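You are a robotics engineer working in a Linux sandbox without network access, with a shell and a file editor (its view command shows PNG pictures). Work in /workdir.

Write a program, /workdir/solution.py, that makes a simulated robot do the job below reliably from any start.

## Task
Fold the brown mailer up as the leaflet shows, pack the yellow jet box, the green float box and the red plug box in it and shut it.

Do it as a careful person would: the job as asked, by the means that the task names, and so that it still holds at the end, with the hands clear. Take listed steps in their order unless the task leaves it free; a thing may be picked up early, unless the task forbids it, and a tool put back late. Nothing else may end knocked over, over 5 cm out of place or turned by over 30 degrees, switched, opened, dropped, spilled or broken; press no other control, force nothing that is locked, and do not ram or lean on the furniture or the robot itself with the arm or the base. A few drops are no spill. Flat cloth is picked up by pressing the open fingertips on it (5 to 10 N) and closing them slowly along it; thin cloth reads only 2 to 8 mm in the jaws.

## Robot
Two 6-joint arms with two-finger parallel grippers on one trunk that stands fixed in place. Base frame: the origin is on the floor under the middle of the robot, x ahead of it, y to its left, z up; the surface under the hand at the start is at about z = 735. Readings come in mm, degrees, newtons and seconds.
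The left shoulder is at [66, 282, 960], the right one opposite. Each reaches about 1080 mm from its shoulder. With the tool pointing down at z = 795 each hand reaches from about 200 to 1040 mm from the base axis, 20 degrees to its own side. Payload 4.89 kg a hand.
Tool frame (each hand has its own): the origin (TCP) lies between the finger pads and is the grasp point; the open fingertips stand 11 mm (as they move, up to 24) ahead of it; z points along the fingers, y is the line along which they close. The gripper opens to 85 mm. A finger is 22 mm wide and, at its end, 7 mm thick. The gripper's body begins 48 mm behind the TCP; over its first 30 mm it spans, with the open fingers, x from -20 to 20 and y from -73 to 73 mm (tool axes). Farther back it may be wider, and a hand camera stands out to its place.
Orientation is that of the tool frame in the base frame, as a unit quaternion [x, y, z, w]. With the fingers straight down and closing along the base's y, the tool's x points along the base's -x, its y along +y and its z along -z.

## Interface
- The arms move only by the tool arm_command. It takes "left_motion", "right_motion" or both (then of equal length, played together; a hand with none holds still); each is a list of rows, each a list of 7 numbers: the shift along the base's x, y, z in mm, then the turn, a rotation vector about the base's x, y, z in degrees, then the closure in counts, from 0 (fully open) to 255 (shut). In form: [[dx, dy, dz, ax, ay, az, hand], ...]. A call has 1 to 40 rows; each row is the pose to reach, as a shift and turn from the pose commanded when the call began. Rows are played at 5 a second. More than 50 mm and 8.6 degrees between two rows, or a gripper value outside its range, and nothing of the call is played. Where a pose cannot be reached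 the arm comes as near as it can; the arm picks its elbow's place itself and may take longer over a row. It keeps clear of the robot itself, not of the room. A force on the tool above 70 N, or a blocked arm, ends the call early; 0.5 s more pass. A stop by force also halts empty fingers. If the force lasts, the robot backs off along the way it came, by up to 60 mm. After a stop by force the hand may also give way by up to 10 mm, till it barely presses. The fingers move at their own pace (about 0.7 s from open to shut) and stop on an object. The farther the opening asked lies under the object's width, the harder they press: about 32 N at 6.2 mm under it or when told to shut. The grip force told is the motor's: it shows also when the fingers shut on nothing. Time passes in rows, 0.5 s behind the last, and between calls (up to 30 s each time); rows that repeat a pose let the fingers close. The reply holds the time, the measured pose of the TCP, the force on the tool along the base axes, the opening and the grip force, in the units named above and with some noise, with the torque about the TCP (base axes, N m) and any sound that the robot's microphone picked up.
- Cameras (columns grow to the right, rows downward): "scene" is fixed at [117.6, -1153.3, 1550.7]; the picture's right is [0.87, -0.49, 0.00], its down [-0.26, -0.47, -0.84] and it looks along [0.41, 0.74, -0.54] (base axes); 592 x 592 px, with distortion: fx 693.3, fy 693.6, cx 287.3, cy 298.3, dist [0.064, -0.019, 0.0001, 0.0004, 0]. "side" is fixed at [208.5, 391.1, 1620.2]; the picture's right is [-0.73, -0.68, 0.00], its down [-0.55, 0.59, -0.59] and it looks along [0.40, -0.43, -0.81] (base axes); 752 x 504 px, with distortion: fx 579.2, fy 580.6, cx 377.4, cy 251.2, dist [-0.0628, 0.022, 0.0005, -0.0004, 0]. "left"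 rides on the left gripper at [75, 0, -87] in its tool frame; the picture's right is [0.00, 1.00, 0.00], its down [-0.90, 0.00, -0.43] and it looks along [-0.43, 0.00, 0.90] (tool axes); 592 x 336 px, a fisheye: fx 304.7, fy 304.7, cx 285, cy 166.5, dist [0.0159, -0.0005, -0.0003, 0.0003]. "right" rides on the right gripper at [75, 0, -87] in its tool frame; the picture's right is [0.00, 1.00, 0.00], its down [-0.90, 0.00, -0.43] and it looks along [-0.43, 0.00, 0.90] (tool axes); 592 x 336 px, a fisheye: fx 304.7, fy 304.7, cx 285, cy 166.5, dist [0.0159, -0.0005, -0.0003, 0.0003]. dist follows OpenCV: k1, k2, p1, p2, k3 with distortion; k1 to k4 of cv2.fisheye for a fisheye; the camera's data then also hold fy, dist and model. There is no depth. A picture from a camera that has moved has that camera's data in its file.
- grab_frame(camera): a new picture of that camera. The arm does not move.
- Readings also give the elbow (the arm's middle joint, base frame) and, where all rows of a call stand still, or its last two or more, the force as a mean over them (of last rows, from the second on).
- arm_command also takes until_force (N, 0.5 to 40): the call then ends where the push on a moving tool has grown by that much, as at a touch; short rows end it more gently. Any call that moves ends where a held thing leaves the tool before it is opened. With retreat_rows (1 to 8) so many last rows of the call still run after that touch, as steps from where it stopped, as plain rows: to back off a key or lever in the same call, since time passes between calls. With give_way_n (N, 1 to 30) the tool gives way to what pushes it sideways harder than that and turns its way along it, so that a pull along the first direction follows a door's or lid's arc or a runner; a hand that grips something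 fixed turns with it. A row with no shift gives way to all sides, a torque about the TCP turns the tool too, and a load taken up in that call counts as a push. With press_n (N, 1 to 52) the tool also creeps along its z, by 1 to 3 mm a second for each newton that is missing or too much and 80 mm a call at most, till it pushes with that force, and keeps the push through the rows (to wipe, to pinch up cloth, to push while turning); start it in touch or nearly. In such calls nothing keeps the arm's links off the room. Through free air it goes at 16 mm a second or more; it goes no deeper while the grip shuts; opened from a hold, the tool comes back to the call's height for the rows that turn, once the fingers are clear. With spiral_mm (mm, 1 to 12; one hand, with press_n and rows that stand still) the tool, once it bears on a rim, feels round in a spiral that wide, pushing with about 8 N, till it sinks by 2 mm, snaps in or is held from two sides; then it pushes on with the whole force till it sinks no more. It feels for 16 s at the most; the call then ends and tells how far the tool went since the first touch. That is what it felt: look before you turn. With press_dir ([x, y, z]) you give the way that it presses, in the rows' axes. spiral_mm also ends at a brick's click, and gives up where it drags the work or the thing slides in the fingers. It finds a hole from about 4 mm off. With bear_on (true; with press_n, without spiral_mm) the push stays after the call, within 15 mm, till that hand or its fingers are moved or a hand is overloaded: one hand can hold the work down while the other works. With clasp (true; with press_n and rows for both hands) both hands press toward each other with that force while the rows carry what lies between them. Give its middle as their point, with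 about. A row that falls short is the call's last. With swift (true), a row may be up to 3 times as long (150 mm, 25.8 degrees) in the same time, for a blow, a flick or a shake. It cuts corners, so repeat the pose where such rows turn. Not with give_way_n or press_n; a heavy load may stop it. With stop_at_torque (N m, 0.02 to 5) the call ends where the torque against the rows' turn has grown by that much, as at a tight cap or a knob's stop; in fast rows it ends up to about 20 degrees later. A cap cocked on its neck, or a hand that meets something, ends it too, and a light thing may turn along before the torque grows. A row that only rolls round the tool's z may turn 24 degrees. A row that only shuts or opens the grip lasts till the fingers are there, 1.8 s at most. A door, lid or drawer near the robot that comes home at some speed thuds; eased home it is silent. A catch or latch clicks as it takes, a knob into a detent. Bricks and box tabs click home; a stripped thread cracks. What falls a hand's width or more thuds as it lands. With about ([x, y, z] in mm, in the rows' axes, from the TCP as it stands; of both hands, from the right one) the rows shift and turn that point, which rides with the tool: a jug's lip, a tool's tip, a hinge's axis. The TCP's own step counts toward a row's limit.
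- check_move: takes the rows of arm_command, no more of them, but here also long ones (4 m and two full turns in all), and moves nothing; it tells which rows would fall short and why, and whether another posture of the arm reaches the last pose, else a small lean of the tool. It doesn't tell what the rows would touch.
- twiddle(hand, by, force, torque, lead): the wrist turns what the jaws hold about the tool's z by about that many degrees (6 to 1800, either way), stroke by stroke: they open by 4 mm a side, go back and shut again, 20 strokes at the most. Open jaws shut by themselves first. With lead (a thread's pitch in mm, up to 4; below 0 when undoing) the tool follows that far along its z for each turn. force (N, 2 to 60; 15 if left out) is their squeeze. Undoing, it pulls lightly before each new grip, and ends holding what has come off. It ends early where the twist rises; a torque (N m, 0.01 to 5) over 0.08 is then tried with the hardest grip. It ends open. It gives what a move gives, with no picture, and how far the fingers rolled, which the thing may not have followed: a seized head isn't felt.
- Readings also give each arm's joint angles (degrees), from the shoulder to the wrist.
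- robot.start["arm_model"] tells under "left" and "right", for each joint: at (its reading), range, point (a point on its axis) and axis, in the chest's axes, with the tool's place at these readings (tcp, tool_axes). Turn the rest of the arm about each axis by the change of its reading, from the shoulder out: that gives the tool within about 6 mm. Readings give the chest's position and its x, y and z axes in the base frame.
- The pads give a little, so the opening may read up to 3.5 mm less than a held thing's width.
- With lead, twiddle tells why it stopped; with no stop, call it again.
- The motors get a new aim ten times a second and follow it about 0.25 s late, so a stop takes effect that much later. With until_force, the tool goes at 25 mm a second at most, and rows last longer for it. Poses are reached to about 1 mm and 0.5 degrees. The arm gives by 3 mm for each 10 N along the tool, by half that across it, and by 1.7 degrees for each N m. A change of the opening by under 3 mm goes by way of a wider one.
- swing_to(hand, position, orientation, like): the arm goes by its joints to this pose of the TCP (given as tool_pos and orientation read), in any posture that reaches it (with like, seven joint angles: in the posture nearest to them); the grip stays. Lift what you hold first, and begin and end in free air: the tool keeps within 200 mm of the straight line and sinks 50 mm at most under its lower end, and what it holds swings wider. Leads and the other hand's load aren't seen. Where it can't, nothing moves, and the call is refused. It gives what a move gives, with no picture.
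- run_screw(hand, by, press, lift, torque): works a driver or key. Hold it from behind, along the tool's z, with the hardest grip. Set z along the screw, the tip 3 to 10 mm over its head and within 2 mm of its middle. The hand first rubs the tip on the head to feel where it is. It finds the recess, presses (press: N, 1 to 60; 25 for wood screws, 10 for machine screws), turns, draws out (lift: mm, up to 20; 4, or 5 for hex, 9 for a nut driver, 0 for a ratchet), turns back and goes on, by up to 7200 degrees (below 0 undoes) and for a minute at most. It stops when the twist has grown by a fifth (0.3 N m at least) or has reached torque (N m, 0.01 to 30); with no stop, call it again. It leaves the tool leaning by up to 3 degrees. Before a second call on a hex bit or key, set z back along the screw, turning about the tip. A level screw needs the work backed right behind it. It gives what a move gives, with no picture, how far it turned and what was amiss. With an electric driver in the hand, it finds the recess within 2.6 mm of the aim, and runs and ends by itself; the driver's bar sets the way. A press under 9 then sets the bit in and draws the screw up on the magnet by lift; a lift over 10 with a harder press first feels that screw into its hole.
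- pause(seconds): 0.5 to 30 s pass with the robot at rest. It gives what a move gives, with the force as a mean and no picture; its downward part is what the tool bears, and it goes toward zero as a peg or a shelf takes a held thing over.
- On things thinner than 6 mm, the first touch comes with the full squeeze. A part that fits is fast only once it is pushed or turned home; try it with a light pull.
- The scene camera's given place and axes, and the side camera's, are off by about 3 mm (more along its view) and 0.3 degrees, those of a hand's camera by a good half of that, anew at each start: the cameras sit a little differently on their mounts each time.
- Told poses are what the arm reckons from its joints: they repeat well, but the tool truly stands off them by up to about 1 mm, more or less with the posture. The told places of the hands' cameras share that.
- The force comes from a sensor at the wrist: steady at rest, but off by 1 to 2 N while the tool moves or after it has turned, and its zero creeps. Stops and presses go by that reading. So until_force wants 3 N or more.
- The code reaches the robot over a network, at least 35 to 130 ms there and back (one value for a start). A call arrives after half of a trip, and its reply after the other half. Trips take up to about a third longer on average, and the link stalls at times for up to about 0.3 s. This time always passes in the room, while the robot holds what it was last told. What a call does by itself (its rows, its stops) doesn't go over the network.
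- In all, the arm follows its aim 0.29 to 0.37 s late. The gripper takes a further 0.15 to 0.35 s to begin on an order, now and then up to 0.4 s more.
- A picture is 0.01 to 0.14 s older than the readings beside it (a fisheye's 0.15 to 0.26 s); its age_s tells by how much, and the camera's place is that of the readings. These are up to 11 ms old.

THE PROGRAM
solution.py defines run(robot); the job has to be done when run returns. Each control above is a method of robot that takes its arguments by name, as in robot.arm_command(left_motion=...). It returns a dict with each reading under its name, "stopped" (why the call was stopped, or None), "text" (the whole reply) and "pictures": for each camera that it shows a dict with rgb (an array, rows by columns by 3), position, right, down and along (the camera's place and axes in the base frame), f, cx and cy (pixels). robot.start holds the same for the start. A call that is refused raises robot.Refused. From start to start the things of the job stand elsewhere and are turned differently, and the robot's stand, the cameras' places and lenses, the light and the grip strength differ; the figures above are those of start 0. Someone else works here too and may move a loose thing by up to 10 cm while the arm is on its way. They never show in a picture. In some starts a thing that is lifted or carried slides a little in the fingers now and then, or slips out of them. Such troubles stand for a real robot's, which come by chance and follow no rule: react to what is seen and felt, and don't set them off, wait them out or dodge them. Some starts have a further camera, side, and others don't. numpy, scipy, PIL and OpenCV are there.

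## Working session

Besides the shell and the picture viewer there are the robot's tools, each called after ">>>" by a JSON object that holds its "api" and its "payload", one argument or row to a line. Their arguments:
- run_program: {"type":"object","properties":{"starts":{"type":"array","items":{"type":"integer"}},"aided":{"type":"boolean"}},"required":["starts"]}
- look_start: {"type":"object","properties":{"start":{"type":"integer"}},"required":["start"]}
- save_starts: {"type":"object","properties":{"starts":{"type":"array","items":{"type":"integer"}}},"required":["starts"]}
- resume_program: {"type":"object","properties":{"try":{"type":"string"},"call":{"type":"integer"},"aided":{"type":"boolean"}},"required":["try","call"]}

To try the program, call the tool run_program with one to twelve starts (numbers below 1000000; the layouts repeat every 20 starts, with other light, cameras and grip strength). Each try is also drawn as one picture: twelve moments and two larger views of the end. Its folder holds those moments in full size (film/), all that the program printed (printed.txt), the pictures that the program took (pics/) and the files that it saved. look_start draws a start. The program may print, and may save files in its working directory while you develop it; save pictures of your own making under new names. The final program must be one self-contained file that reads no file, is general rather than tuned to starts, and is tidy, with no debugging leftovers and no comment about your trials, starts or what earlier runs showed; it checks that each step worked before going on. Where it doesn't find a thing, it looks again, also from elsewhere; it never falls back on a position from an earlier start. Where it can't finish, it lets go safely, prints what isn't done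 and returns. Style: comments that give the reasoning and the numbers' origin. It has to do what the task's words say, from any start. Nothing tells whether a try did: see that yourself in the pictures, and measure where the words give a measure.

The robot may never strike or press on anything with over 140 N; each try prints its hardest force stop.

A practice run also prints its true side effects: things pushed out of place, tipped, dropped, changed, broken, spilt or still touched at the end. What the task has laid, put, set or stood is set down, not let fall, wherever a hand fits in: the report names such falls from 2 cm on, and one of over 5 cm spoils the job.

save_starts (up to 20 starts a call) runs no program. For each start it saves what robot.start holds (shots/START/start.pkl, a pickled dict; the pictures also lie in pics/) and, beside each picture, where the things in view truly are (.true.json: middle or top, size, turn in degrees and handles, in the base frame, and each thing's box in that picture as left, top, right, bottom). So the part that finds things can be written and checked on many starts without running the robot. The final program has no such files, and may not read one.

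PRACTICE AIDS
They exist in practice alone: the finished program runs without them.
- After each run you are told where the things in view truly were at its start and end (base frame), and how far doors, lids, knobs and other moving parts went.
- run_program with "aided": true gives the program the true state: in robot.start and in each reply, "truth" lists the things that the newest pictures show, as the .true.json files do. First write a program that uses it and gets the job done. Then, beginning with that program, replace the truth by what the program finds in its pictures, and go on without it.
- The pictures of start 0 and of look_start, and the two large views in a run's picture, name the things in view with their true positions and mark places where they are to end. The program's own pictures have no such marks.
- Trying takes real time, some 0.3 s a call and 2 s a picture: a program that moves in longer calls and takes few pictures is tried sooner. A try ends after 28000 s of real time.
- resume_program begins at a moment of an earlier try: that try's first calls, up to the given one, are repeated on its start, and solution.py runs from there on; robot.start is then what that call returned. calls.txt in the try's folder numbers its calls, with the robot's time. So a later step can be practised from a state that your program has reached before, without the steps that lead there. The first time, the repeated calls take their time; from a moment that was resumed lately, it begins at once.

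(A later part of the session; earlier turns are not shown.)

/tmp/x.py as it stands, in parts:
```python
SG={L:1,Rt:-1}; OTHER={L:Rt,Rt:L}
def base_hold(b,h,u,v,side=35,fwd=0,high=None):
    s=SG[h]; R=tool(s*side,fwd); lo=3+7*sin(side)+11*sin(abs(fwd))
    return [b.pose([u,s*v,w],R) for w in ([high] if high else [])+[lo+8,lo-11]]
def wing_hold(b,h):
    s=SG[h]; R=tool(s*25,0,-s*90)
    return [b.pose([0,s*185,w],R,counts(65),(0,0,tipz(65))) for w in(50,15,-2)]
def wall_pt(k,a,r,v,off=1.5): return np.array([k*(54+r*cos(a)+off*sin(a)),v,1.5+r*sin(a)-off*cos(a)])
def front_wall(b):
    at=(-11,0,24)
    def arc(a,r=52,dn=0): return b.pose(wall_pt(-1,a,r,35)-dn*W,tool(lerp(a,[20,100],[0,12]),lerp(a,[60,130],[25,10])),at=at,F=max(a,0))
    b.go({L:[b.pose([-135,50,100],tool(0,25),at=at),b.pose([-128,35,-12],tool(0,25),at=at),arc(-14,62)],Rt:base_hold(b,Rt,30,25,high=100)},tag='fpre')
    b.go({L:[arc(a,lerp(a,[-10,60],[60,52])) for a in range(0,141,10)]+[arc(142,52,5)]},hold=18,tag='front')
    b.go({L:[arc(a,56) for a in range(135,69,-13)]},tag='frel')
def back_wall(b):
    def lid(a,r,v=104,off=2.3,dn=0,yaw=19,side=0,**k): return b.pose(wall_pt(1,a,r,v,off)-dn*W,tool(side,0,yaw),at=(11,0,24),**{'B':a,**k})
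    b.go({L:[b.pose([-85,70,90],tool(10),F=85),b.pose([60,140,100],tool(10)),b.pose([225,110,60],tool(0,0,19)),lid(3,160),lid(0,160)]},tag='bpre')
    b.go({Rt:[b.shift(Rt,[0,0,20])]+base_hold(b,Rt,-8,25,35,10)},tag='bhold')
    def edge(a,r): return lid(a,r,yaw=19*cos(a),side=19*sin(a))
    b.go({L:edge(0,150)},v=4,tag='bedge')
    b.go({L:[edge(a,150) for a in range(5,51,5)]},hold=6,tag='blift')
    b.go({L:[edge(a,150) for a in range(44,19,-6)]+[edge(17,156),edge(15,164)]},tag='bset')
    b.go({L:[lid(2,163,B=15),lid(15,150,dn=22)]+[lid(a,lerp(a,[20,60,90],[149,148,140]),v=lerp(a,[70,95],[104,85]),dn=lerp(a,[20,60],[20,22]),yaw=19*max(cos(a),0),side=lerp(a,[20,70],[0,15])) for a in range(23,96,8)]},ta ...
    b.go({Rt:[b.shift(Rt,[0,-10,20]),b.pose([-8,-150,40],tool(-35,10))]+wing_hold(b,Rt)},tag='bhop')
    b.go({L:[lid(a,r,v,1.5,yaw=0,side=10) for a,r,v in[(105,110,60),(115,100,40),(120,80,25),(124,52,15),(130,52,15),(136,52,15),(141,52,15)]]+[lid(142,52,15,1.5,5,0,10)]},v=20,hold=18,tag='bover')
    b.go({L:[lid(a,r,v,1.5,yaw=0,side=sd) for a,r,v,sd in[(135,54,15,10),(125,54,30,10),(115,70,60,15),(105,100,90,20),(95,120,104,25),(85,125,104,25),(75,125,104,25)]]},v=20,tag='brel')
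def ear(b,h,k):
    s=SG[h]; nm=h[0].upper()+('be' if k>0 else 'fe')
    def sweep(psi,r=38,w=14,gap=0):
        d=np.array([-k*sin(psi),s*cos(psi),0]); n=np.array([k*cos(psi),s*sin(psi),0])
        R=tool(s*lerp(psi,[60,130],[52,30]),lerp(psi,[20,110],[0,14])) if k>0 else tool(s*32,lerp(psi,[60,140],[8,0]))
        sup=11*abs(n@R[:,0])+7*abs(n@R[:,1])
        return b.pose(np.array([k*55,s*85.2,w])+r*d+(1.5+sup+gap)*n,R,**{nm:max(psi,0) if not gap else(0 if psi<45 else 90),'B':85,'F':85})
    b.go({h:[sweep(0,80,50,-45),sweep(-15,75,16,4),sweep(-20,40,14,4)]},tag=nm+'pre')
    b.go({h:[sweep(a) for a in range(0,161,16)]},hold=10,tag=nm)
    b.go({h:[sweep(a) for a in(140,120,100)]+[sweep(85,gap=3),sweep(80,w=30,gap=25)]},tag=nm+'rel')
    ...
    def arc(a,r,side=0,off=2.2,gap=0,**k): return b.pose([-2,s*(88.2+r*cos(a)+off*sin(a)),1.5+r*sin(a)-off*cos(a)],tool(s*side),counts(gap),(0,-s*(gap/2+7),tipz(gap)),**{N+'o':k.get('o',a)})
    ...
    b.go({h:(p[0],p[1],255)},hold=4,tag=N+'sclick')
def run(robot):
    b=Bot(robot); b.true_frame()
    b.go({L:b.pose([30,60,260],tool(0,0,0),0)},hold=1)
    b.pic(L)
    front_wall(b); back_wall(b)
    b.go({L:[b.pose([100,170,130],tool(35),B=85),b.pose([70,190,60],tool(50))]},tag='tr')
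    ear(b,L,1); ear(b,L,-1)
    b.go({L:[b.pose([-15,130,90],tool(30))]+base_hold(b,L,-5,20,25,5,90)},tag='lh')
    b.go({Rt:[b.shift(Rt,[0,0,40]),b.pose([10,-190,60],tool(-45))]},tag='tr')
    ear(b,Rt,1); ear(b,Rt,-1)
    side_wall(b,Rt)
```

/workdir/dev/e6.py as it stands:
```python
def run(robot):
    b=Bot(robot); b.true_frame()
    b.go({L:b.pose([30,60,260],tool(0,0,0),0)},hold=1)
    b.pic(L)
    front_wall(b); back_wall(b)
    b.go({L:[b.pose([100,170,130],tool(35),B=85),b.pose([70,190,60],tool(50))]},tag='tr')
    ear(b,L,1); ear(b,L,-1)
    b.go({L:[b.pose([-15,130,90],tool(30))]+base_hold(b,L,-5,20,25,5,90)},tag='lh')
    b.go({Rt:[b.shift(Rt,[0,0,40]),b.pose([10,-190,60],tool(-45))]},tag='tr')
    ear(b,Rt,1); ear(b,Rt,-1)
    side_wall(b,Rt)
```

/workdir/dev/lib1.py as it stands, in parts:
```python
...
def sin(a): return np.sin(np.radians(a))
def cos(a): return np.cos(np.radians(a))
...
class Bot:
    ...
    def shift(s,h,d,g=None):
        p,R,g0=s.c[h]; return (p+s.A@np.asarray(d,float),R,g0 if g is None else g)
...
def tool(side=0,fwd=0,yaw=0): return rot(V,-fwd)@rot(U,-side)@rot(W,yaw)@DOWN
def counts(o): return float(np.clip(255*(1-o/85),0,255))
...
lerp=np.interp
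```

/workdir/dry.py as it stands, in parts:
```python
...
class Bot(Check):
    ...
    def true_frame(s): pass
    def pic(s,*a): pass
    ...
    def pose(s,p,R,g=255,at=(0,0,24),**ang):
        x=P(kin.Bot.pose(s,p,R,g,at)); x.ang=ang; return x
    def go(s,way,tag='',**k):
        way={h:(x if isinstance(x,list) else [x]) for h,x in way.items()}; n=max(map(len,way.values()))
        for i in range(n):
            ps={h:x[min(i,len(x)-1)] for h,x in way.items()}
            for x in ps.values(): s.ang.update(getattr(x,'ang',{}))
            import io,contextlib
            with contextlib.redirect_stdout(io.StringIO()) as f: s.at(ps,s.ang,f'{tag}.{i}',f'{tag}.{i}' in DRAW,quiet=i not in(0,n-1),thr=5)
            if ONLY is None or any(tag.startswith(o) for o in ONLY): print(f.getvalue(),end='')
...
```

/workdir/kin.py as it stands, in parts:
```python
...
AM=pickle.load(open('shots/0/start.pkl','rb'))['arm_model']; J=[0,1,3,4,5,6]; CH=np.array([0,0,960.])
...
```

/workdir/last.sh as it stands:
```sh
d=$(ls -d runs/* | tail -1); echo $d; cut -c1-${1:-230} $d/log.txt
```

View /workdir/v/a.png

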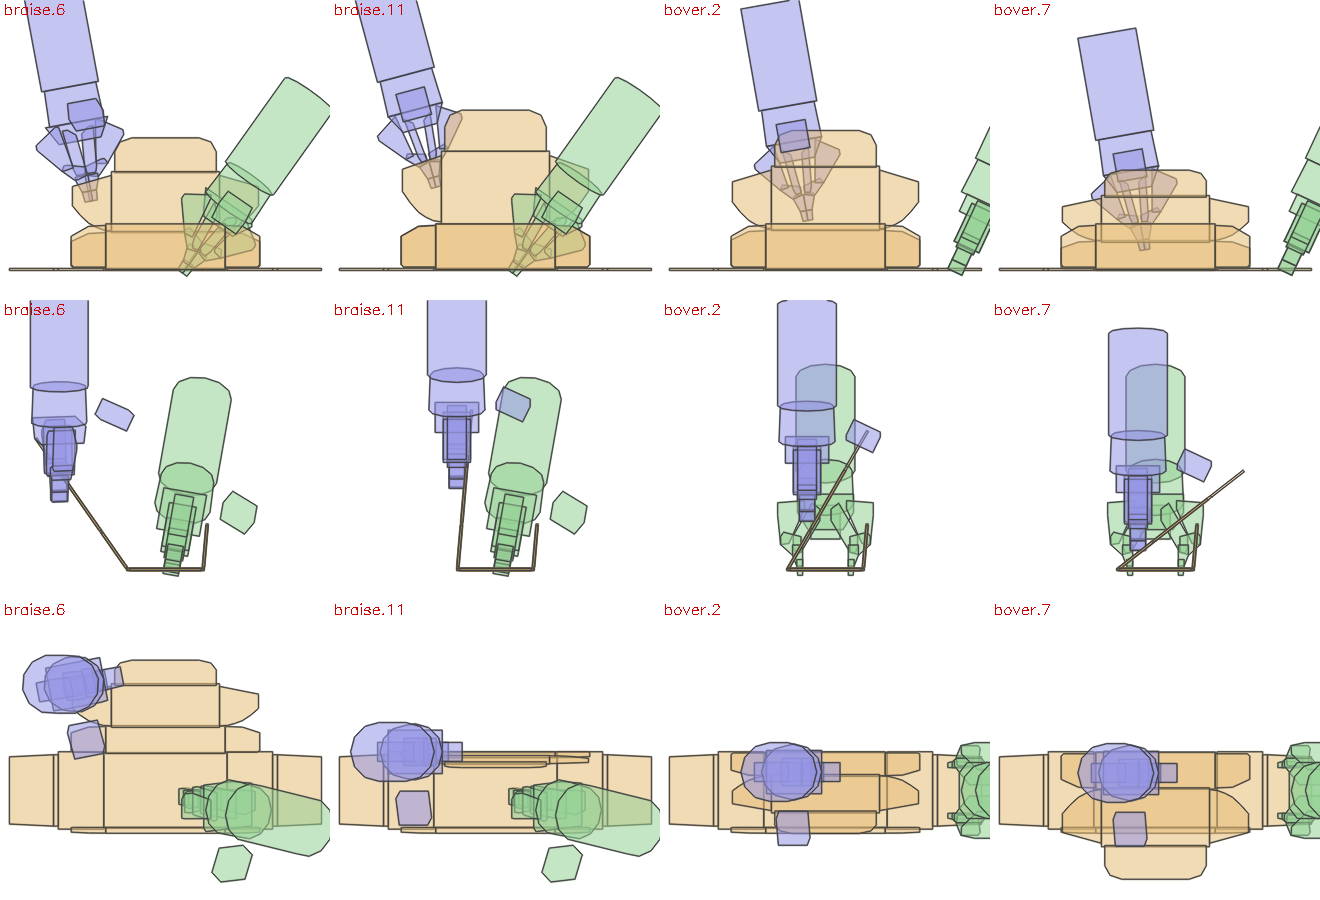

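```bash
cd /workdir; python3 - <<'E'
s=open('dev/steps.py').read()
a=s.index('def back_wall'); e=s.index('def ear(')
new='''def back_wall(b):
    def lid(a,r,v=104,off=2.3,dn=0,yaw=19,side=0,fwd=0,**k): return b.pose(wall_pt(1,a,r,v,off)-dn*W,tool(side,fwd,yaw),at=(11,0,24),**{'B':a,**k})
    b.go({L:[b.pose([-85,70,90],tool(10),F=85),b.pose([60,140,100],tool(10)),b.pose([225,110,60],tool(0,0,19)),lid(3,160,B=0),lid(0,160)]},tag='bpre')
    b.go({Rt:[b.shift(Rt,[0,0,20])]+base_hold(b,Rt,-8,25,35,10)},tag='bhold')
    def edge(a,r): return lid(a,r,yaw=19*cos(a),side=19*sin(a))
    b.go({L:edge(0,150)},v=4,tag='bedge')
    b.go({L:[edge(a,150) for a in range(5,51,5)]},hold=6,tag='blift')
    b.go({L:[edge(a,150) for a in range(44,19,-6)]+[edge(17,156),edge(15,164)]},tag='bset')
    b.go({L:[lid(2,163,B=15),lid(15,150,dn=22)]+[lid(a,lerp(a,[20,60,90],[149,148,140]),v=lerp(a,[70,95],[104,96]),dn=lerp(a,[20,60],[20,22]),yaw=19*max(cos(a),0),side=lerp(a,[20,90],[0,28]),fwd=lerp(a,[60,95],[0,-10])) for a in range(23,96,8)]},tag='braise')
    b.go({Rt:[b.shift(Rt,[0,-10,20]),b.pose([-8,-150,40],tool(-35,10))]+wing_hold(b,Rt)},tag='bhop')
    b.go({L:[lid(a,r,v,1.5,yaw=0,side=sd,fwd=f) for a,r,v,sd,f in[(105,115,85,28,-14),(115,105,60,20,-18),(122,80,30,10,-18),(125,52,15,10,-18),(130,52,15,10,-15),(136,52,15,10,-10),(141,52,15,10,-5)]]+[lid(142,52,15,1.5,5,0,10,-5)]},v=20,hold=18,tag='bover')
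    b.go({L:[lid(a,r,v,1.5,yaw=0,side=sd,fwd=f) for a,r,v,sd,f in[(135,54,15,10,-12),(125,54,30,10,-18),(118,70,60,20,-18),(108,105,90,28,-15),(95,120,104,28,-10),(85,125,104,28,-15),(75,125,104,28,-20)]]},v=20,tag='brel')
'''
open('dev/steps.py','w').write(s[:a]+new+s[e:])
E
cat dev/steps.py dev/e6.py > /tmp/x.py; python3 dry.py /tmp/x.py 510,83 lh.3,Rsraise.10,Rsroll2.2,Rsclick.0 braise,bover,brel | sed 's/|r.*HH/HH/; s/|r.*//' | cut -c1-200 | tail -22
```

```text
braise.5 |l Lw:pad0 
braise.6 |l Lw:pad0 
braise.7 |l Lw:pad0 
braise.8 |l Lw:pad0 
braise.9 |l Lw:fol0 
braise.10 |l Lw*2 Lw:fol1 
braise.11 |l q[-2,20,111,120,62,-2] Lw*0 Lw:pad1 
bover.0 |l q[-1,21,111,117,62,-1] Lid*2 Lw*0 Lw:pad4 
bover.1 |l Lid*0 
bover.2 |l Lid*0 
bover.3 |l B*0 
bover.4 |l B*0 
bover.5 |l B*0 
bover.6 |l B*0 
bover.7 |l q[15,29,112,139,79,16] B*0 
brel.0 |l q[14,30,106,127,77,15] B*0 
brel.1 |l B*0 
brel.2 |l B*1 Lid*0 
brel.3 |l Lw*0 Lw:pad5 
brel.4 |l Lw*0 Lw:pad2 
brel.5 |l Lw*0 Lw:pad1 
brel.6 |l q[-2,29,95,103,63,-3] Lw*0 Lw:pad1 
```

View /workdir/v/a.png

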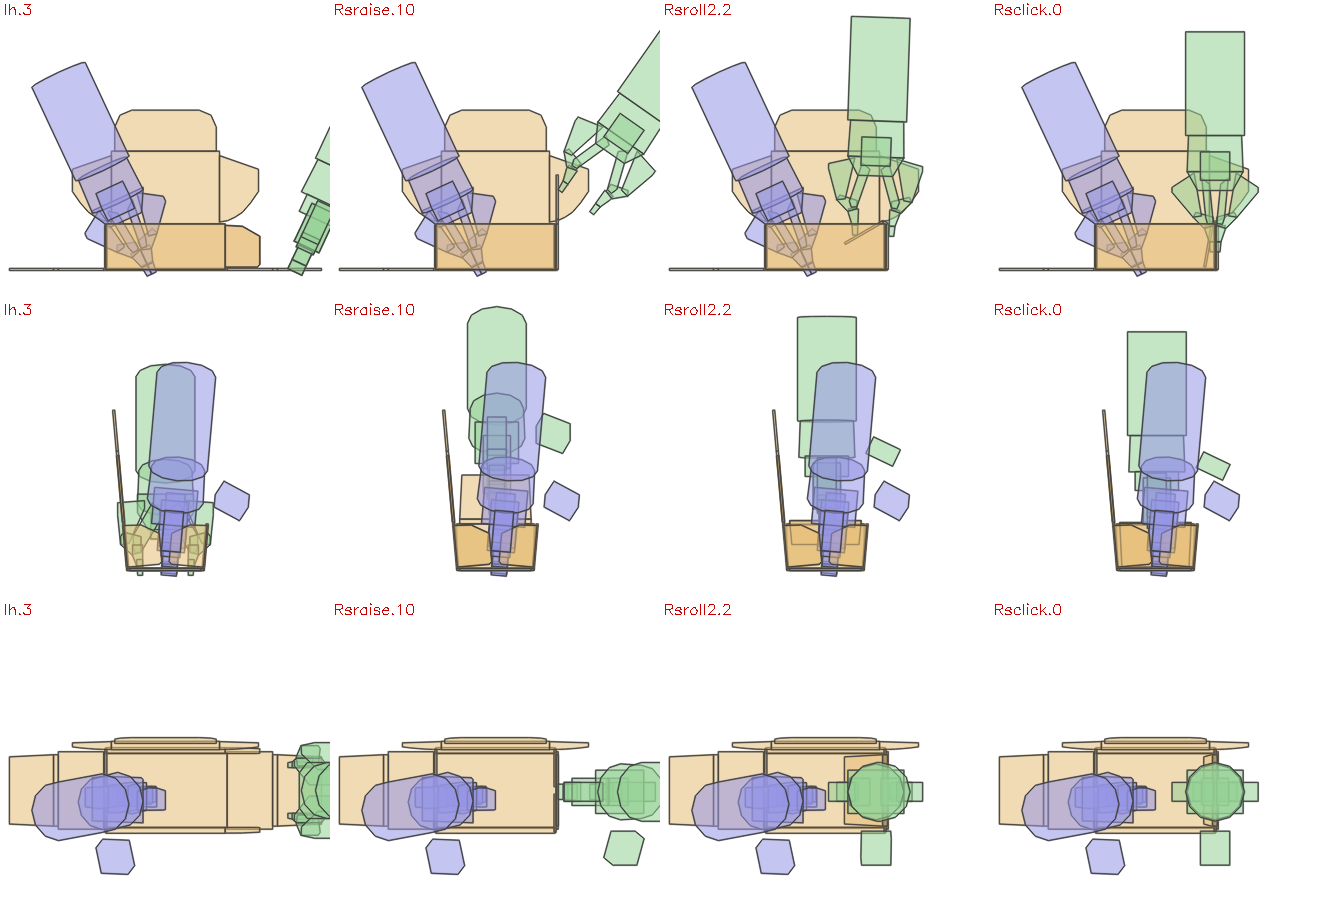

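```bash
cd /workdir; python3 - <<'E'
s=open('dev/steps.py').read()
s=s.replace('def wing_hold','''def box_hold(b,h):
    s=SG[h]; R=tool(s*28,8,-s*90); z=R[:,2]
    return [b.pose(np.array([-2,s*18,9])-z*d,R) for d in(100,10)]+[b.pose([-2,s*18,-1],R)]
def wing_hold''')
open('dev/steps.py','w').write(s)
s=open('dev/e6.py').read()
s=s.replace("[b.pose([-15,130,90],tool(30))]+base_hold(b,L,-5,20,25,5,90)","[b.pose([-15,130,90],tool(30))]+box_hold(b,L)")
open('dev/e6.py','w').write(s)
E
cat dev/steps.py dev/e6.py > /tmp/x.py; python3 dry.py /tmp/x.py 510,83 lh.3 lh,Rsroll2,Rsroll3,Rsclick | cut -c1-200 | tail -22; cat dev/lib1.py dev/steps.py dev/e6.py > solution.py
```

```text
lh.0 |l q[-8,12,131,138,60,-9] |r Ri*0 Ri:pad3
lh.1 |l |r Ri*0 Ri:pad3
lh.2 |l F:coup0 |r Ri*0 Ri:pad3
lh.3 |l q[8,32,131,175,63,-81] base*0 base:pad2 F:coup0 Lfe:body0 |r Ri*0 Ri:pad3
Rsroll2.0 |l base*0 base:pad2 F:coup0 Lfe:body0 |r q[30,30,104,137,85,30] Ro*0 Rt*0 Rt:pad5 Ri*0 HH50
Rsroll2.1 |l base*0 base:pad2 F:coup0 Lfe:body0 |r Ro*1 Ro:pad2 Rt*2 Rt:pad2 Ri*0 HH48
Rsroll2.2 |l base*0 base:pad2 F:coup0 Lfe:body0 |r Ro*1 Ro:pad1 Rt:pad2 Ri*0 HH47
Rsroll2.3 |l base*0 base:pad2 F:coup0 Lfe:body0 |r Ro*1 Ro:pad1 Rt:pad2 Ri*0 HH45
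Rsroll2.4 |l base*0 base:pad2 F:coup0 Lfe:body0 |r q[31,33,102,135,90,31] Rfe:pad4 Rbe:pad4 Ro*1 Ro:pad1 Rt:pad2 Ri*0 HH45
Rsroll3.0 |l base*0 base:pad2 F:coup0 Lfe:body0 |r q[31,33,103,136,90,31] Rfe:pad4 Rbe:pad4 Ro*1 Ro:pad1 Rt:pad2 Ri*0 HH47
Rsroll3.1 |l base*0 base:pad2 F:coup0 Lfe:body0 |r Rfe:pad4 Rbe:pad4 Ro*1 Ro:pad1 Rt:pad2 Ri*0 HH50
Rsroll3.2 |l base*0 base:pad2 F:coup0 Lfe:body0 |r q[31,33,104,137,90,31] Rfe:pad4 Rbe:pad4 Ro*1 Ro:pad1 Rt:pad3 Ri*0 Ri:pad3
Rsclick.0 |l base*0 base:pad2 F:coup0 Lfe:body0 |r q[30,33,104,137,90,30] Rfe*0 Rfe:pad0 Rbe*0 Rbe:pad0 Ro*0 Ro:pad0 Rt:fol0 Ri*0 Ri:pad0
```

>>> {"api": "run_program", "payload": {
  "starts": [14],
  "aided": true
}}

```text
start 14: the program ran to its end; ended at 110 s after 38 calls; force stops 0; side effects: parts mailer back is still touched; picture: runs/010_start14/film.png
truly, at the start (base frame, mm): brown mailer middle [510.0, 83.0, 736.0], turned -90.0 degrees; yellow jet box middle [510.0, 402.0, 743.0], turned -81.0 degrees; brown mailer inside top [514.0, 83.0, 738.0], turned -90.0 degrees; green float box middle [678.0, 319.0, 747.0], turned -146.0 degrees; red plug box middle [494.0, -287.0, 746.0], turned -45.0 degrees; brown mailer left inner wall middle [509.0, 275.0, 736.0], turned to 0.0 degrees (shut 90.0, open 0.0); brown mailer left wall top middle [509.0, 240.0, 736.0], turned to 0.0 degrees (shut 90.0, open 0.0); brown mailer left outer wall middle [510.0, 204.0, 736.0], turned to -0.0 degrees (shut 90.0, open 0.0); brown mailer left front ear middle [425.0, 192.0, 736.0], turned to -0.0 degrees (shut 90.0, open 0.0); brown mailer left back ear middle [595.0, 192.0, 736.0], turned to 0.0 degrees (shut 90.0, open 0.0); brown mailer left lid wing middle [681.0,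 184.0, 736.0], turned to 0.0 degrees (shut 90.0, open 0.0); mailer leaflet middle [747.0, -348.0, 868.0], turned -91.0 degrees; brown mailer right back ear middle [595.0, -25.0, 736.0], turned to 0.0 degrees (shut 90.0, open 0.0); brown mailer front wall middle [424.0, 83.0, 736.0], turned to -0.0 degrees (shut 90.0, open 0.0); brown mailer right lid wing middle [682.0, -17.0, 736.0], turned to 0.0 degrees (shut 90.0, open 0.0); brown mailer back wall middle [597.0, 83.0, 736.0], turned to -0.0 degrees (shut 90.0, open 0.0)
truly, at the end (base frame, mm): brown mailer middle [434.0, 25.0, 743.0], turned -75.0 degrees; yellow jet box middle [510.0, 402.0, 743.0], turned -81.0 degrees; brown mailer inside top [438.0, 26.0, 744.0], turned -75.0 degrees; green float box middle [678.0, 319.0, 747.0], turned -146.0 degrees; red plug box middle [494.0, -287.0, 746.0], turned -45.0 degrees; brown mailer left back ear middle [488.0, 152.0, 737.0], turned to 1.4 degrees (shut 90.0, open 0.0); brown mailer back wall middle [518.0, 47.0, 737.0], turned to 7.0 degrees (shut 90.0, open 0.0); brown mailer left lid wing middle [568.0, 157.0, 769.0], turned to 47.6 degrees (shut 90.0, open 0.0); brown mailer right back ear middle [545.0, -58.0, 737.0], turned to 0.1 degrees (shut 90.0, open 0.0); brown mailer lid middle [597.0, 69.0, 752.0], turned to 16.9 degrees (shut 90.0, open 0.0); brown mailer left outer wall middle [403.0, 142.0, 744.0], turned to 0.5 degrees (shut 90.0, open 0.0); brown mailer right outer wall middle [466.0, -92.0, 743.0], turned to -0.0 degrees (shut 90.0, open 0.0); brown mailer right lid wing middle [624.0, -29.0, 752.0], turned to 0.0 degrees (shut 90.0, open 0.0); brown mailer left wall top middle [394.0, 176.0, 744.0], turned to -0.2 degrees (shut 90.0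, open 0.0); brown mailer front wall middle [376.0, 9.0, 781.0], turned to 69.7 degrees (shut 90.0, open 0.0); brown mailer right wall top middle [475.0, -127.0, 743.0], turned to -0.5 degrees (shut 90.0, open 0.0)
truly, parts that move: brown mailer left inner wall turns from 90 (shut) to 0 (open) degrees: 0 at the start, -0.2 to 0 on the way, -0.2 at the end; brown mailer left wall top turns from 90 (shut) to 0 (open) degrees: 0 at the start, -0.3 to 0 on the way, -0.2 at the end; brown mailer left outer wall turns from 90 (shut) to 0 (open) degrees: -0 at the start, -0 to 1.2 on the way, 0.5 at the end; brown mailer left front ear turns from 90 (shut) to 0 (open) degrees: -0 at the start, -14.3 to -0 on the way, -0.8 at the end; brown mailer left back ear turns from 90 (shut) to 0 (open) degrees: 0 at the start, -0.8 to 1.4 on the way, 1.4 at the end; brown mailer left lid wing turns from 90 (shut) to 0 (open) degrees: 0 at the start, -0.4 to 88.4 on the way, 47.6 at the end; brown mailer right back ear turns from 90 (shut) to 0 (open) degrees: 0 at the start, 0 to 0.1 on the way, 0.1 at the end; brown mailer front wall turns from 90 (shut) to 0 (open) degrees: -0 at the start, -0 to 141.9 on the way, 69.7 at the end
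```

```bash
cd /workdir; sh last.sh 260
```

```text
runs/010_start14
1  t=1.9/3 | l tip[29.7,60.2,260.1] e[-0.3,0.2,0.1] F[-0.3,0.6,0.1] o85.2  [([510,83,736],-90,0)]
2 pic left  [([510,83,736],-90,0)]
3 fpre t=5.2/11 | l tip[-123.8,35.3,-19.8] e[-0.1,0.3,-0.2] F[-0.6,-0.5,-0.8] o0.0 | r tip[30.2,-24.4,3.9] e[0.2,0.4,7.7] F[-3.7,0.0,18.4] o0.0  [([510,83,736],-90,0)]
4 front t=12.7/31 | l tip[-24.2,35.0,31.7] e[0.4,0.0,3.9] F[-2.0,0.9,9.4] o0.0 F=142 Lfe=-14 Rfe=-14 [([511,84,736],-90,0)]
5 frel t=14.6/37 | l tip[-84.8,35.1,49.3] e[-0.2,0.2,-0.1] F[-0.3,0.5,-1.0] o0.0 F=80 Lfe=-1 Rfe=-1 [([511,84,736],-90,0)]
6 bpre t=18.5/46 | l tip[224.6,107.9,-0.2] e[0.2,0.3,0.6] F[-0.7,0.7,1.2] o0.0 F=80 Rfe=-1 [([511,84,736],-90,0)]
7 bhold t=20.0/51 | r tip[-8.2,-25.2,5.1] e[-0.2,-0.4,7.0] F[-2.2,-2.3,16.7] o0.0 F=80 Rfe=-1 [([511,84,736],-90,0)]
8 bedge t=21.3/54 | l tip[217.7,109.4,-0.1] e[3.1,1.7,0.7] F[7.7,4.3,0.8] o0.0 F=80 Rfe=-1 [([510,83,736],-90,0)]
9 blift t=25.2/65 | l tip[162.2,106.0,114.7] e[-0.7,-0.3,0.3] F[-0.1,1.7,-0.1] o0.0 B=7 F=80 Lfe=-1 Rfe=-1 [([510,83,736],-90,0)]
10 bset t=27.3/70 | l tip[223.1,107.8,41.8] e[-0.3,0.4,0.4] F[-0.8,1.0,0.1] o0.0 B=7 F=80 Lid=-2 Rfe=-1 [([510,83,736],-90,0)]
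11 braise t=30.4/79 | l tip[54.8,96.2,118.3] e[-0.2,0.1,1.1] F[2.6,3.7,2.4] o0.0 B=69 F=80 Lid=44 Lw=9 Rfe=-1 [([506,82,736],-88,0)]
12 bhop t=35.4/92 | r tip[0.4,-181.8,0.4] e[0.5,0.5,8.2] F[-6.6,3.5,23.6] o67.7 B=28 Lid=19 Lw=1 Rfe=-1 [([430,29,737],-66,0)]
13 bover t=42.3/109 | l tip[24.6,15.4,29.3] e[-0.3,0.3,0.6] F[0.1,0.9,0.9] o0.0 B=13 Lid=16 Lw=1 Rfe=-1 [([430,29,737],-66,0)]
14 brel t=46.5/120 | l tip[98.7,103.8,118.7] e[0.6,-0.2,0.6] F[0.2,3.1,0.8] o0.0 B=19 F=79 Lid=16 Lw=1 Rfe=-1 [([430,29,737],-66,0)]
15 tr t=48.6/124 | l tip[70.5,189.6,60.6] e[0.5,-0.4,0.6] F[1.1,3.8,-0.1] o0.0 B=19 F=79 Lw=1 Rfe=-1 [([430,29,737],-66,0)]
16 Lbepre t=51.1/130 | l tip[84.8,117.5,13.8] e[-0.1,0.6,-0.2] F[1.0,4.8,-0.5] o0.0 B=19 Lid=16 Lw=1 Rfe=-1 [([430,29,737],-66,0)]
17 Lbe t=56.0/141 | l tip[31.6,60.0,16.0] e[1.4,6.0,2.0] F[3.5,21.8,3.0] o0.0 B=12 Lid=29 Lw=88 Rfe=-1 [([441,19,737],-70,1)]
18 Lberel t=57.8/146 | l tip[23.0,125.4,29.5] e[-0.3,0.7,-0.4] F[0.9,2.9,-0.3] o0.0 B=16 Lw=48 Rfe=-1 [([441,20,737],-70,0)]
19 Lfepre t=59.5/151 | l tip[-86.4,116.3,13.8] e[-0.5,-0.2,-0.3] F[0.5,3.1,-0.3] o0.0 Lfe=-1 Lw=48 Rfe=-1 [([441,20,737],-70,0)]
20 Lfe t=64.4/163 | l tip[-29.4,55.0,14.6] e[-0.5,0.7,0.5] F[1.2,3.0,-0.2] o0.0 B=10 Lbe=-1 Lw=48 Rfe=-1 [([441,20,737],-70,0)]
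21 Lferel t=66.1/167 | l tip[-23.8,125.6,30.1] e[-0.3,0.1,0.1] F[0.7,2.1,-0.7] o0.0 Lbe=-1 Lw=48 Rfe=-1 [([441,20,737],-70,0)]
22 lh t=70.4/177 | l tip[-2.7,20.5,7.2] e[-0.9,2.3,8.2] F[-4.3,5.4,23.9] o0.0 Lbe=1 Lid=17 Lw=48 Rfe=-1 [([441,20,737],-70,0)]
23 tr t=71.6/181 | r tip[-0.4,-182.4,26.1] e[-10.4,14.4,-29.2] F[-3.0,3.0,-0.7] o6.0 STOP:stopped in row 3 (right hand): the held thing left the tool; B=8 Lbe=1 Lid=17 Lo=1 Lw=48 Rfe=-1 [([442,20,744],-70,8)]
24 Rbepre t=75.3/190 | r tip[85.3,-116.8,15.0] e[0.4,0.1,1.0] F[-1.2,-0.3,-0.1] o0.0 B=8 Lbe=1 Lid=17 Lo=1 Lw=48 [([442,20,745],-70,8)]
25 Rbe t=80.2/201 | r tip[30.3,-53.0,15.0] e[0.3,0.8,0.9] F[-1.1,0.5,-0.3] o0.0 B=8 F=75 Lbe=1 Lid=17 Lo=1 Lw=48 [([442,20,744],-70,8)]
26 Rberel t=81.9/206 | r tip[23.7,-123.8,30.8] e[0.3,0.8,0.8] F[-0.5,0.8,-1.0] o0.0 B=8 Lbe=1 Lid=17 Lo=1 Lw=48 Rfe=-2 [([442,20,744],-70,8)]
27 Rfepre t=83.6/210 | r tip[-86.6,-115.5,15.0] e[-0.8,1.1,1.0] F[-1.0,0.1,-0.9] o0.0 B=5 F=70 Lbe=1 Lid=17 Lo=1 Lw=48 Rfe=-3 [([434,25,741],-75,5)]
28 Rfe t=88.5/221 | r tip[-28.9,-54.6,15.1] e[0.2,-0.3,1.0] F[-0.3,0.3,-0.9] o0.0 B=8 F=70 Lbe=1 Lid=17 Lo=1 Lw=48 Rfe=-1 [([435,25,744],-75,8)]
29 Rferel t=90.2/226 | r tip[-23.6,-125.6,30.8] e[-0.2,-0.1,0.8] F[-0.8,0.5,-0.9] o0.0 B=8 F=70 Lbe=1 Lid=17 Lo=1 Lw=48 Rfe=-1 [([435,25,744],-75,8)]
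30 Rspre t=92.3/231 | r tip[-2.1,-235.5,2.8] e[0.0,-0.3,3.5] F[-2.3,-2.6,7.1] o0.0 Lbe=1 Lid=17 Lo=1 Lw=48 Rfe=-1 [([434,25,737],-75,0)]
31 Rsedge t=93.6/234 | r tip[-1.5,-227.4,2.5] e[0.5,-0.6,3.2] F[-1.0,-4.8,7.7] o0.0 Lbe=1 Lid=17 Lo=1 Lw=48 Rfe=-1 [([434,25,737],-75,0)]
32 Rslift t=97.3/244 | r tip[-2.5,-177.1,96.8] e[-0.5,0.3,0.7] F[-0.7,-0.2,-0.1] o0.0 B=7 Lbe=1 Lid=17 Lo=1 Lw=48 Rfe=-1 [([434,25,743],-75,7)]
33 Rsset t=99.2/249 | r tip[-2.1,-237.2,35.3] e[-0.1,0.2,0.6] F[-0.3,-0.1,0.6] o0.0 B=7 Lbe=1 Lid=17 Lo=1 Lw=48 Rfe=-1 [([434,25,743],-75,7)]
34 Rsraise t=102.8/258 | r tip[-2.4,-113.0,96.0] e[-0.4,0.6,0.6] F[0.1,-0.2,-0.7] o47.5 B=7 Lbe=1 Lid=17 Lw=48 Rfe=-1 [([434,25,743],-75,7)]
35 Rsroll t=105.3/263 | r tip[-2.4,-66.7,67.0] e[-0.3,0.1,0.9] F[-0.8,-0.1,0.2] o47.5 B=7 F=70 Lbe=1 Lid=17 Lw=48 [([434,25,743],-75,7)]
36 Rsroll2 t=107.0/268 | r tip[-2.1,-72.9,39.4] e[-0.1,-0.2,1.3] F[-1.0,-0.4,-0.1] o35.5 B=7 F=70 Lbe=1 Lid=17 Lw=48 Rfe=-1 [([434,25,743],-75,7)]
37 Rsroll3 t=108.3/271 | r tip[-1.8,-81.3,29.0] e[0.2,0.5,0.8] F[-1.1,-0.4,0.2] o17.3 B=7 F=70 Lbe=1 Lid=17 Lw=48 [([434,25,743],-75,7)]
38 Rsclick t=110.0/275 | r tip[-2.1,-84.2,27.8] e[-0.1,1.0,1.0] F[-0.4,0.2,0.2] o0.0 B=7 F=70 Lbe=1 Lid=17 Lw=48 [([434,25,743],-75,7)]
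```

View /workdir/runs/010_start14/film.png

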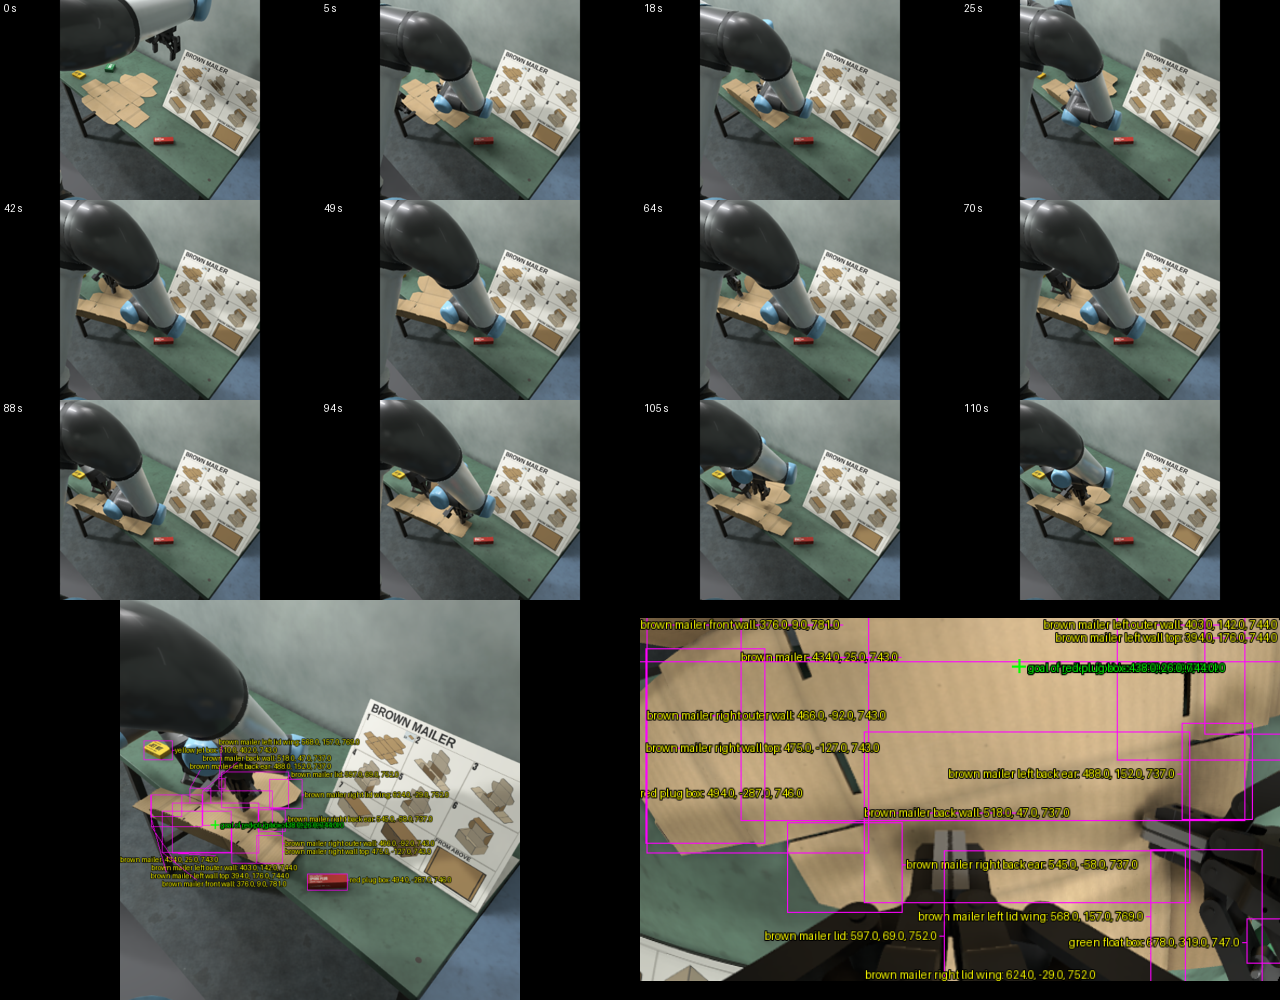

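```bash
cd /workdir
python3 - <<'E'
from kin import *
for h in AM: print(h,AM[h]['range'],AM[h]['at'])
E
python3 - <<'E'
s=open('/workdir/dev/steps.py').read()
a=s.index('def back_wall'); e=s.index('def ear(')
new='''def lid_lift(b):
    def lid(a,r,v=104,off=2.3,dn=0,yaw=19,side=0,fwd=0,**k): return b.pose(wall_pt(1,a,r,v,off)-dn*W,tool(side,fwd,yaw-180),at=(-11,0,24),**{'B':a,**k})
    b.go({L:[b.pose([-85,70,90],tool(10),F=85),b.pose([60,170,100],tool(10,0,-80)),b.pose([225,110,60],tool(0,0,19-180)),lid(3,160,B=0),lid(0,160)]},tag='bpre')
    b.go({Rt:[b.shift(Rt,[0,0,20])]+base_hold(b,Rt,-8,15,35,10)},tag='bhold')
    def edge(a,r): return lid(a,r,yaw=19*cos(a),side=19*sin(a))
    b.go({L:edge(0,150)},v=4,tag='bedge')
    for a0 in(0,15,30): b.go({L:[edge(a,150-a/15) for a in range(a0+5,a0+16,5)]},tag='blift')
    b.go({L:[edge(a,150-a/15) for a in range(39,14,-6)]+[edge(12,156),edge(10,164)]},tag='bset')
    b.go({L:[lid(2,163,B=10),lid(10,150,dn=20)]+[lid(a,lerp(a,[20,60],[149,146]),dn=20,yaw=19*cos(a),side=lerp(a,[20,60],[0,15]),fwd=lerp(a,[30,60],[0,-15])) for a in range(20,61,8)]},tag='braise')
def behind(b,a,r,v,dn=0,side=15,**k):
    return b.pose(wall_pt(1,a,r,v)-dn*W,tool(side,float(np.clip(a-112,-48,0)),-180),at=(-11,0,24),**{'B':a,**k})
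def back_wall(b):
    lid_lift(b)
    b.go({L:[behind(b,64,118,92,side=25),behind(b,68,95,65,side=20),behind(b,72,75,50),behind(b,78,55,30)]},v=20,tag='bslide')
    b.go({L:[behind(b,88,55,20)]},v=20,hold=10,tag='b88')
    b.go({L:[behind(b,76,58,30),behind(b,68,80,50),behind(b,62,105,65,side=20),behind(b,52,125,95,side=25),behind(b,42,135,104,side=25)]},v=20,tag='bdown')
    b.go({Rt:[b.shift(Rt,[0,-10,20]),b.pose([-8,-150,40],tool(-35,10))]+wing_hold(b,Rt)},tag='bhop')
    b.go({L:[behind(b,52,125,95,side=25),behind(b,62,105,65,side=20),behind(b,68,80,50),behind(b,76,58,30)]},v=20,tag='bup')
    b.go({L:[behind(b,a,54,lerp(a,[76,100],[30,0])) for a in range(84,141,8)]+[behind(b,146,52,0,6)]},v=20,hold=18,tag='bover')
    b.go({L:[behind(b,a,54,0) for a in range(138,65,-9)]},v=20,tag='brel')
'''
s=s[:a]+new+s[e:]
s=s.replace("b.pose([0,s*185,w],R,counts(65)","b.pose([0,s*172,w],R,counts(65)").replace("[arc(142,52,5)]","[arc(146,52,6)]")
open('/workdir/dev/steps.py','w').write(s)
open('/workdir/dev/e6.py','w').write('''def run(robot):
    b=Bot(robot); b.true_frame()
    b.go({L:b.pose([30,60,260],tool(0,0,0),0)},hold=1)
    b.pic(L)
    front_wall(b); back_wall(b)
''')
E
cat dev/steps.py dev/e6.py > /tmp/x.py; python3 dry.py /tmp/x.py 510,83 braise.7,bslide.1,bdown.4,bover.2 bpre,braise,bslide,b88,bdown,bover | sed 's/|r.*HH/HH/; s/|r.*//' | cut -c1-200 | tail -42
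```

```text
left [[-170.0, 170.0], [-95.0, 112.0], [0.0, 0.0], [2.0, 164.0], [-66.0, 273.0], [-170.0, 170.0], [-175.0, 175.0]] [-2.71, 21.07, 0.0, 86.39, 107.47, 90.02, -2.66]
right [[-170.0, 170.0], [-95.0, 112.0], [0.0, 0.0], [2.0, 164.0], [-66.0, 273.0], [-170.0, 170.0], [-175.0, 175.0]] [1.02, 16.66, 0.0, 97.11, 113.85, 89.97, 1.01]
bpre.0 |l q[13,7,133,142,80,13] 
bpre.1 |l 
bpre.2 |l 
bpre.3 |l 
bpre.4 |l q[8,46,85,131,90,-153] 
braise.0 |l q[8,45,85,130,90,-153] 
braise.1 |l Lw:pad0 
braise.2 |l Lw:pad0 
braise.3 |l Lw:pad0 
braise.4 |l Lw:pad0 
braise.5 |l T:coup5 Lw:pad0 
braise.6 |l T:coup3 Lw:pad2 
braise.7 |l q[2,33,89,107,74,-168] T:coup4 Lw:pad4 
bslide.0 |l q[0,49,66,67,65,-175] SHORT18 Lw*0 Lw:pad3 
bslide.1 |l SHORT7 Lid*0 Lid:pad4 Lw*3 Lw:pad4 
bslide.2 |l Lid*0 Lid:pad4 
bslide.3 |l q[9,43,81,93,70,-172] B*0 B:pad4 Lid:pad4 
b88.0 |l q[10,37,91,107,71,-170] B*0 B:pad4 Lid:pad4 
bdown.0 |l q[9,44,79,90,70,-173] B*0 Lid*3 Lid:pad4 
bdown.1 |l Lid*0 Lid:pad4 
bdown.2 |l SHORT8 Lid*0 Lid:pad4 Lw*3 Lw:link3 
bdown.3 |l SHORT18 Lw*0 Lw:pad2 
bdown.4 |l q[-1,57,54,62,66,-175] SHORT20 Lw*0 Lw:pad0 
bover.0 |l q[10,39,87,101,71,-171] B*0 B:pad4 Lid:pad4 
bover.1 |l B*0 B:pad4 Lid:pad4 
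bover.2 |l B*0 B:pad4 Lid:pad4 
bover.3 |l B*0 B:pad4 Lid:pad4 
bover.4 |l B*0 
bover.5 |l B*0 
bover.6 |l B*0 
bover.7 |l B*0 
bover.8 |l q[15,29,117,149,76,-164] B*0 B:pad5 
```

View /workdir/v/a.png

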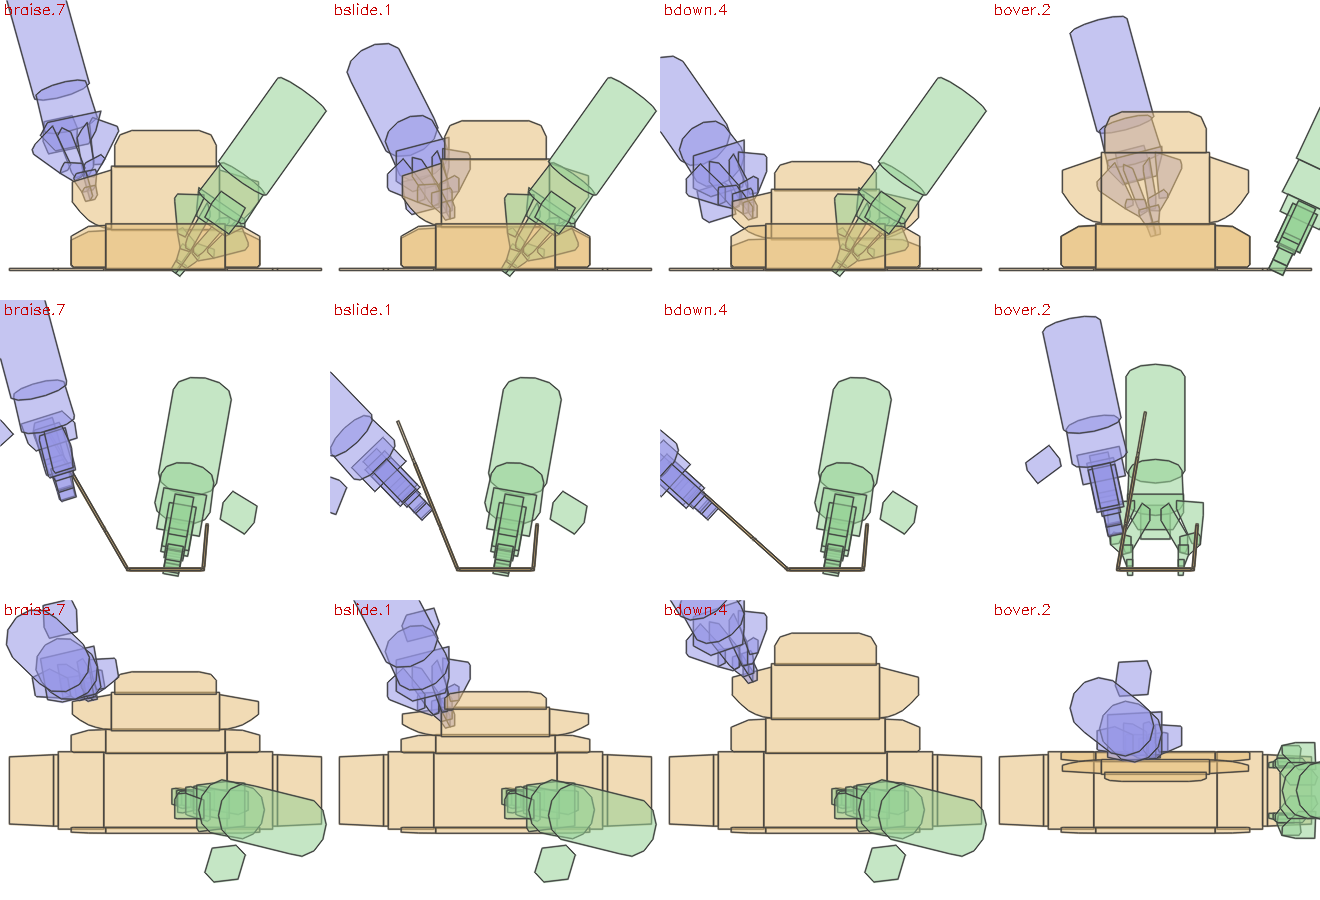

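```bash
cd /workdir; python3 - <<'E'
s=open('/workdir/dev/steps.py').read()
s=s.replace("""def behind(b,a,r,v,dn=0,side=15,**k):
    return b.pose(wall_pt(1,a,r,v)-dn*W,tool(side,float(np.clip(a-112,-48,0)),-180),at=(-11,0,24),**{'B':a,**k})""",
"""def reach(R,n): return 11*abs(n@R[:,0])+7*abs(n@R[:,1])
def behind(b,a,r,v,dn=0,side=20,fwd=None,**k):
    R=tool(side,float(np.clip(a-112,-38,0)) if fwd is None else fwd,-152); n=np.array([sin(a),0,-cos(a)])
    return b.pose(wall_pt(1,a,r,v,1.5+reach(R,n))-dn*W,R,**{'B':a,**k})""")
s=s.replace("behind(b,64,118,92,side=25)","behind(b,64,118,92,side=30,fwd=-25)").replace("behind(b,52,125,95,side=25)","behind(b,52,120,95,side=30,fwd=-28)").replace("behind(b,42,135,104,side=25)","behind(b,38,135,104,side=25,fwd=-15)").replace("side=20)","side=30)")
open('/workdir/dev/steps.py','w').write(s)
E
cat dev/steps.py dev/e6.py > /tmp/x.py; python3 dry.py /tmp/x.py 610,0 x braise,bslide,b88,bdown,bover | sed 's/|r.*HH/HH/; s/|r.*//' | cut -c1-200 | tail -22;  cat dev/lib1.py dev/steps.py dev/e6.py > solution.py
```

```text
braise.5 |l T:coup5 Lw:pad0 
braise.6 |l T:coup3 Lw:pad2 
braise.7 |l q[8,48,62,97,73,-162] T:coup4 Lw:pad4 
bslide.0 |l q[5,50,63,90,58,-147] Lw*0 Lw:pad0 
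bslide.1 |l Lid*0 Lid:pad3 Lw:fol0 
bslide.2 |l Lid*0 Lid:fol2 Lw:coup0 
bslide.3 |l q[12,58,53,81,64,-141] B*0 Lid*2 Lid:coup1 Lw:coup0 
b88.0 |l q[13,51,66,98,65,-139] B*0 Lid*2 Lid:coup0 Lw:coup0 
bdown.0 |l q[12,60,49,77,63,-141] B*0 Lid*1 Lid:coup1 Lw:coup0 
bdown.1 |l Lid*0 Lid:fol0 Lw:fol0 
bdown.2 |l Lid*0 Lid:pad1 Lw:fol0 
bdown.3 |l Lw*0 Lw:pad0 
bdown.4 |l q[5,52,61,100,64,-147] Lw*0 Lw:pad0 
bover.0 |l q[13,54,61,92,64,-139] B*0 Lid*2 Lid:coup0 Lw:coup0 
bover.1 |l B*0 Lid*2 Lid:coup0 Lw:coup0 
bover.2 |l B*0 Lid*2 Lid:coup0 Lw:coup1 
bover.3 |l B*0 Lid*2 Lid:coup0 Lw:coup1 
bover.4 |l B*0 Lid*2 Lid:coup3 Lw:coup4 
bover.5 |l B*0 Lid*2 
bover.6 |l B*0 Lid*2 
bover.7 |l B*0 Lid*1 
bover.8 |l q[18,39,97,143,71,-133] B*0 Lid*2 
```

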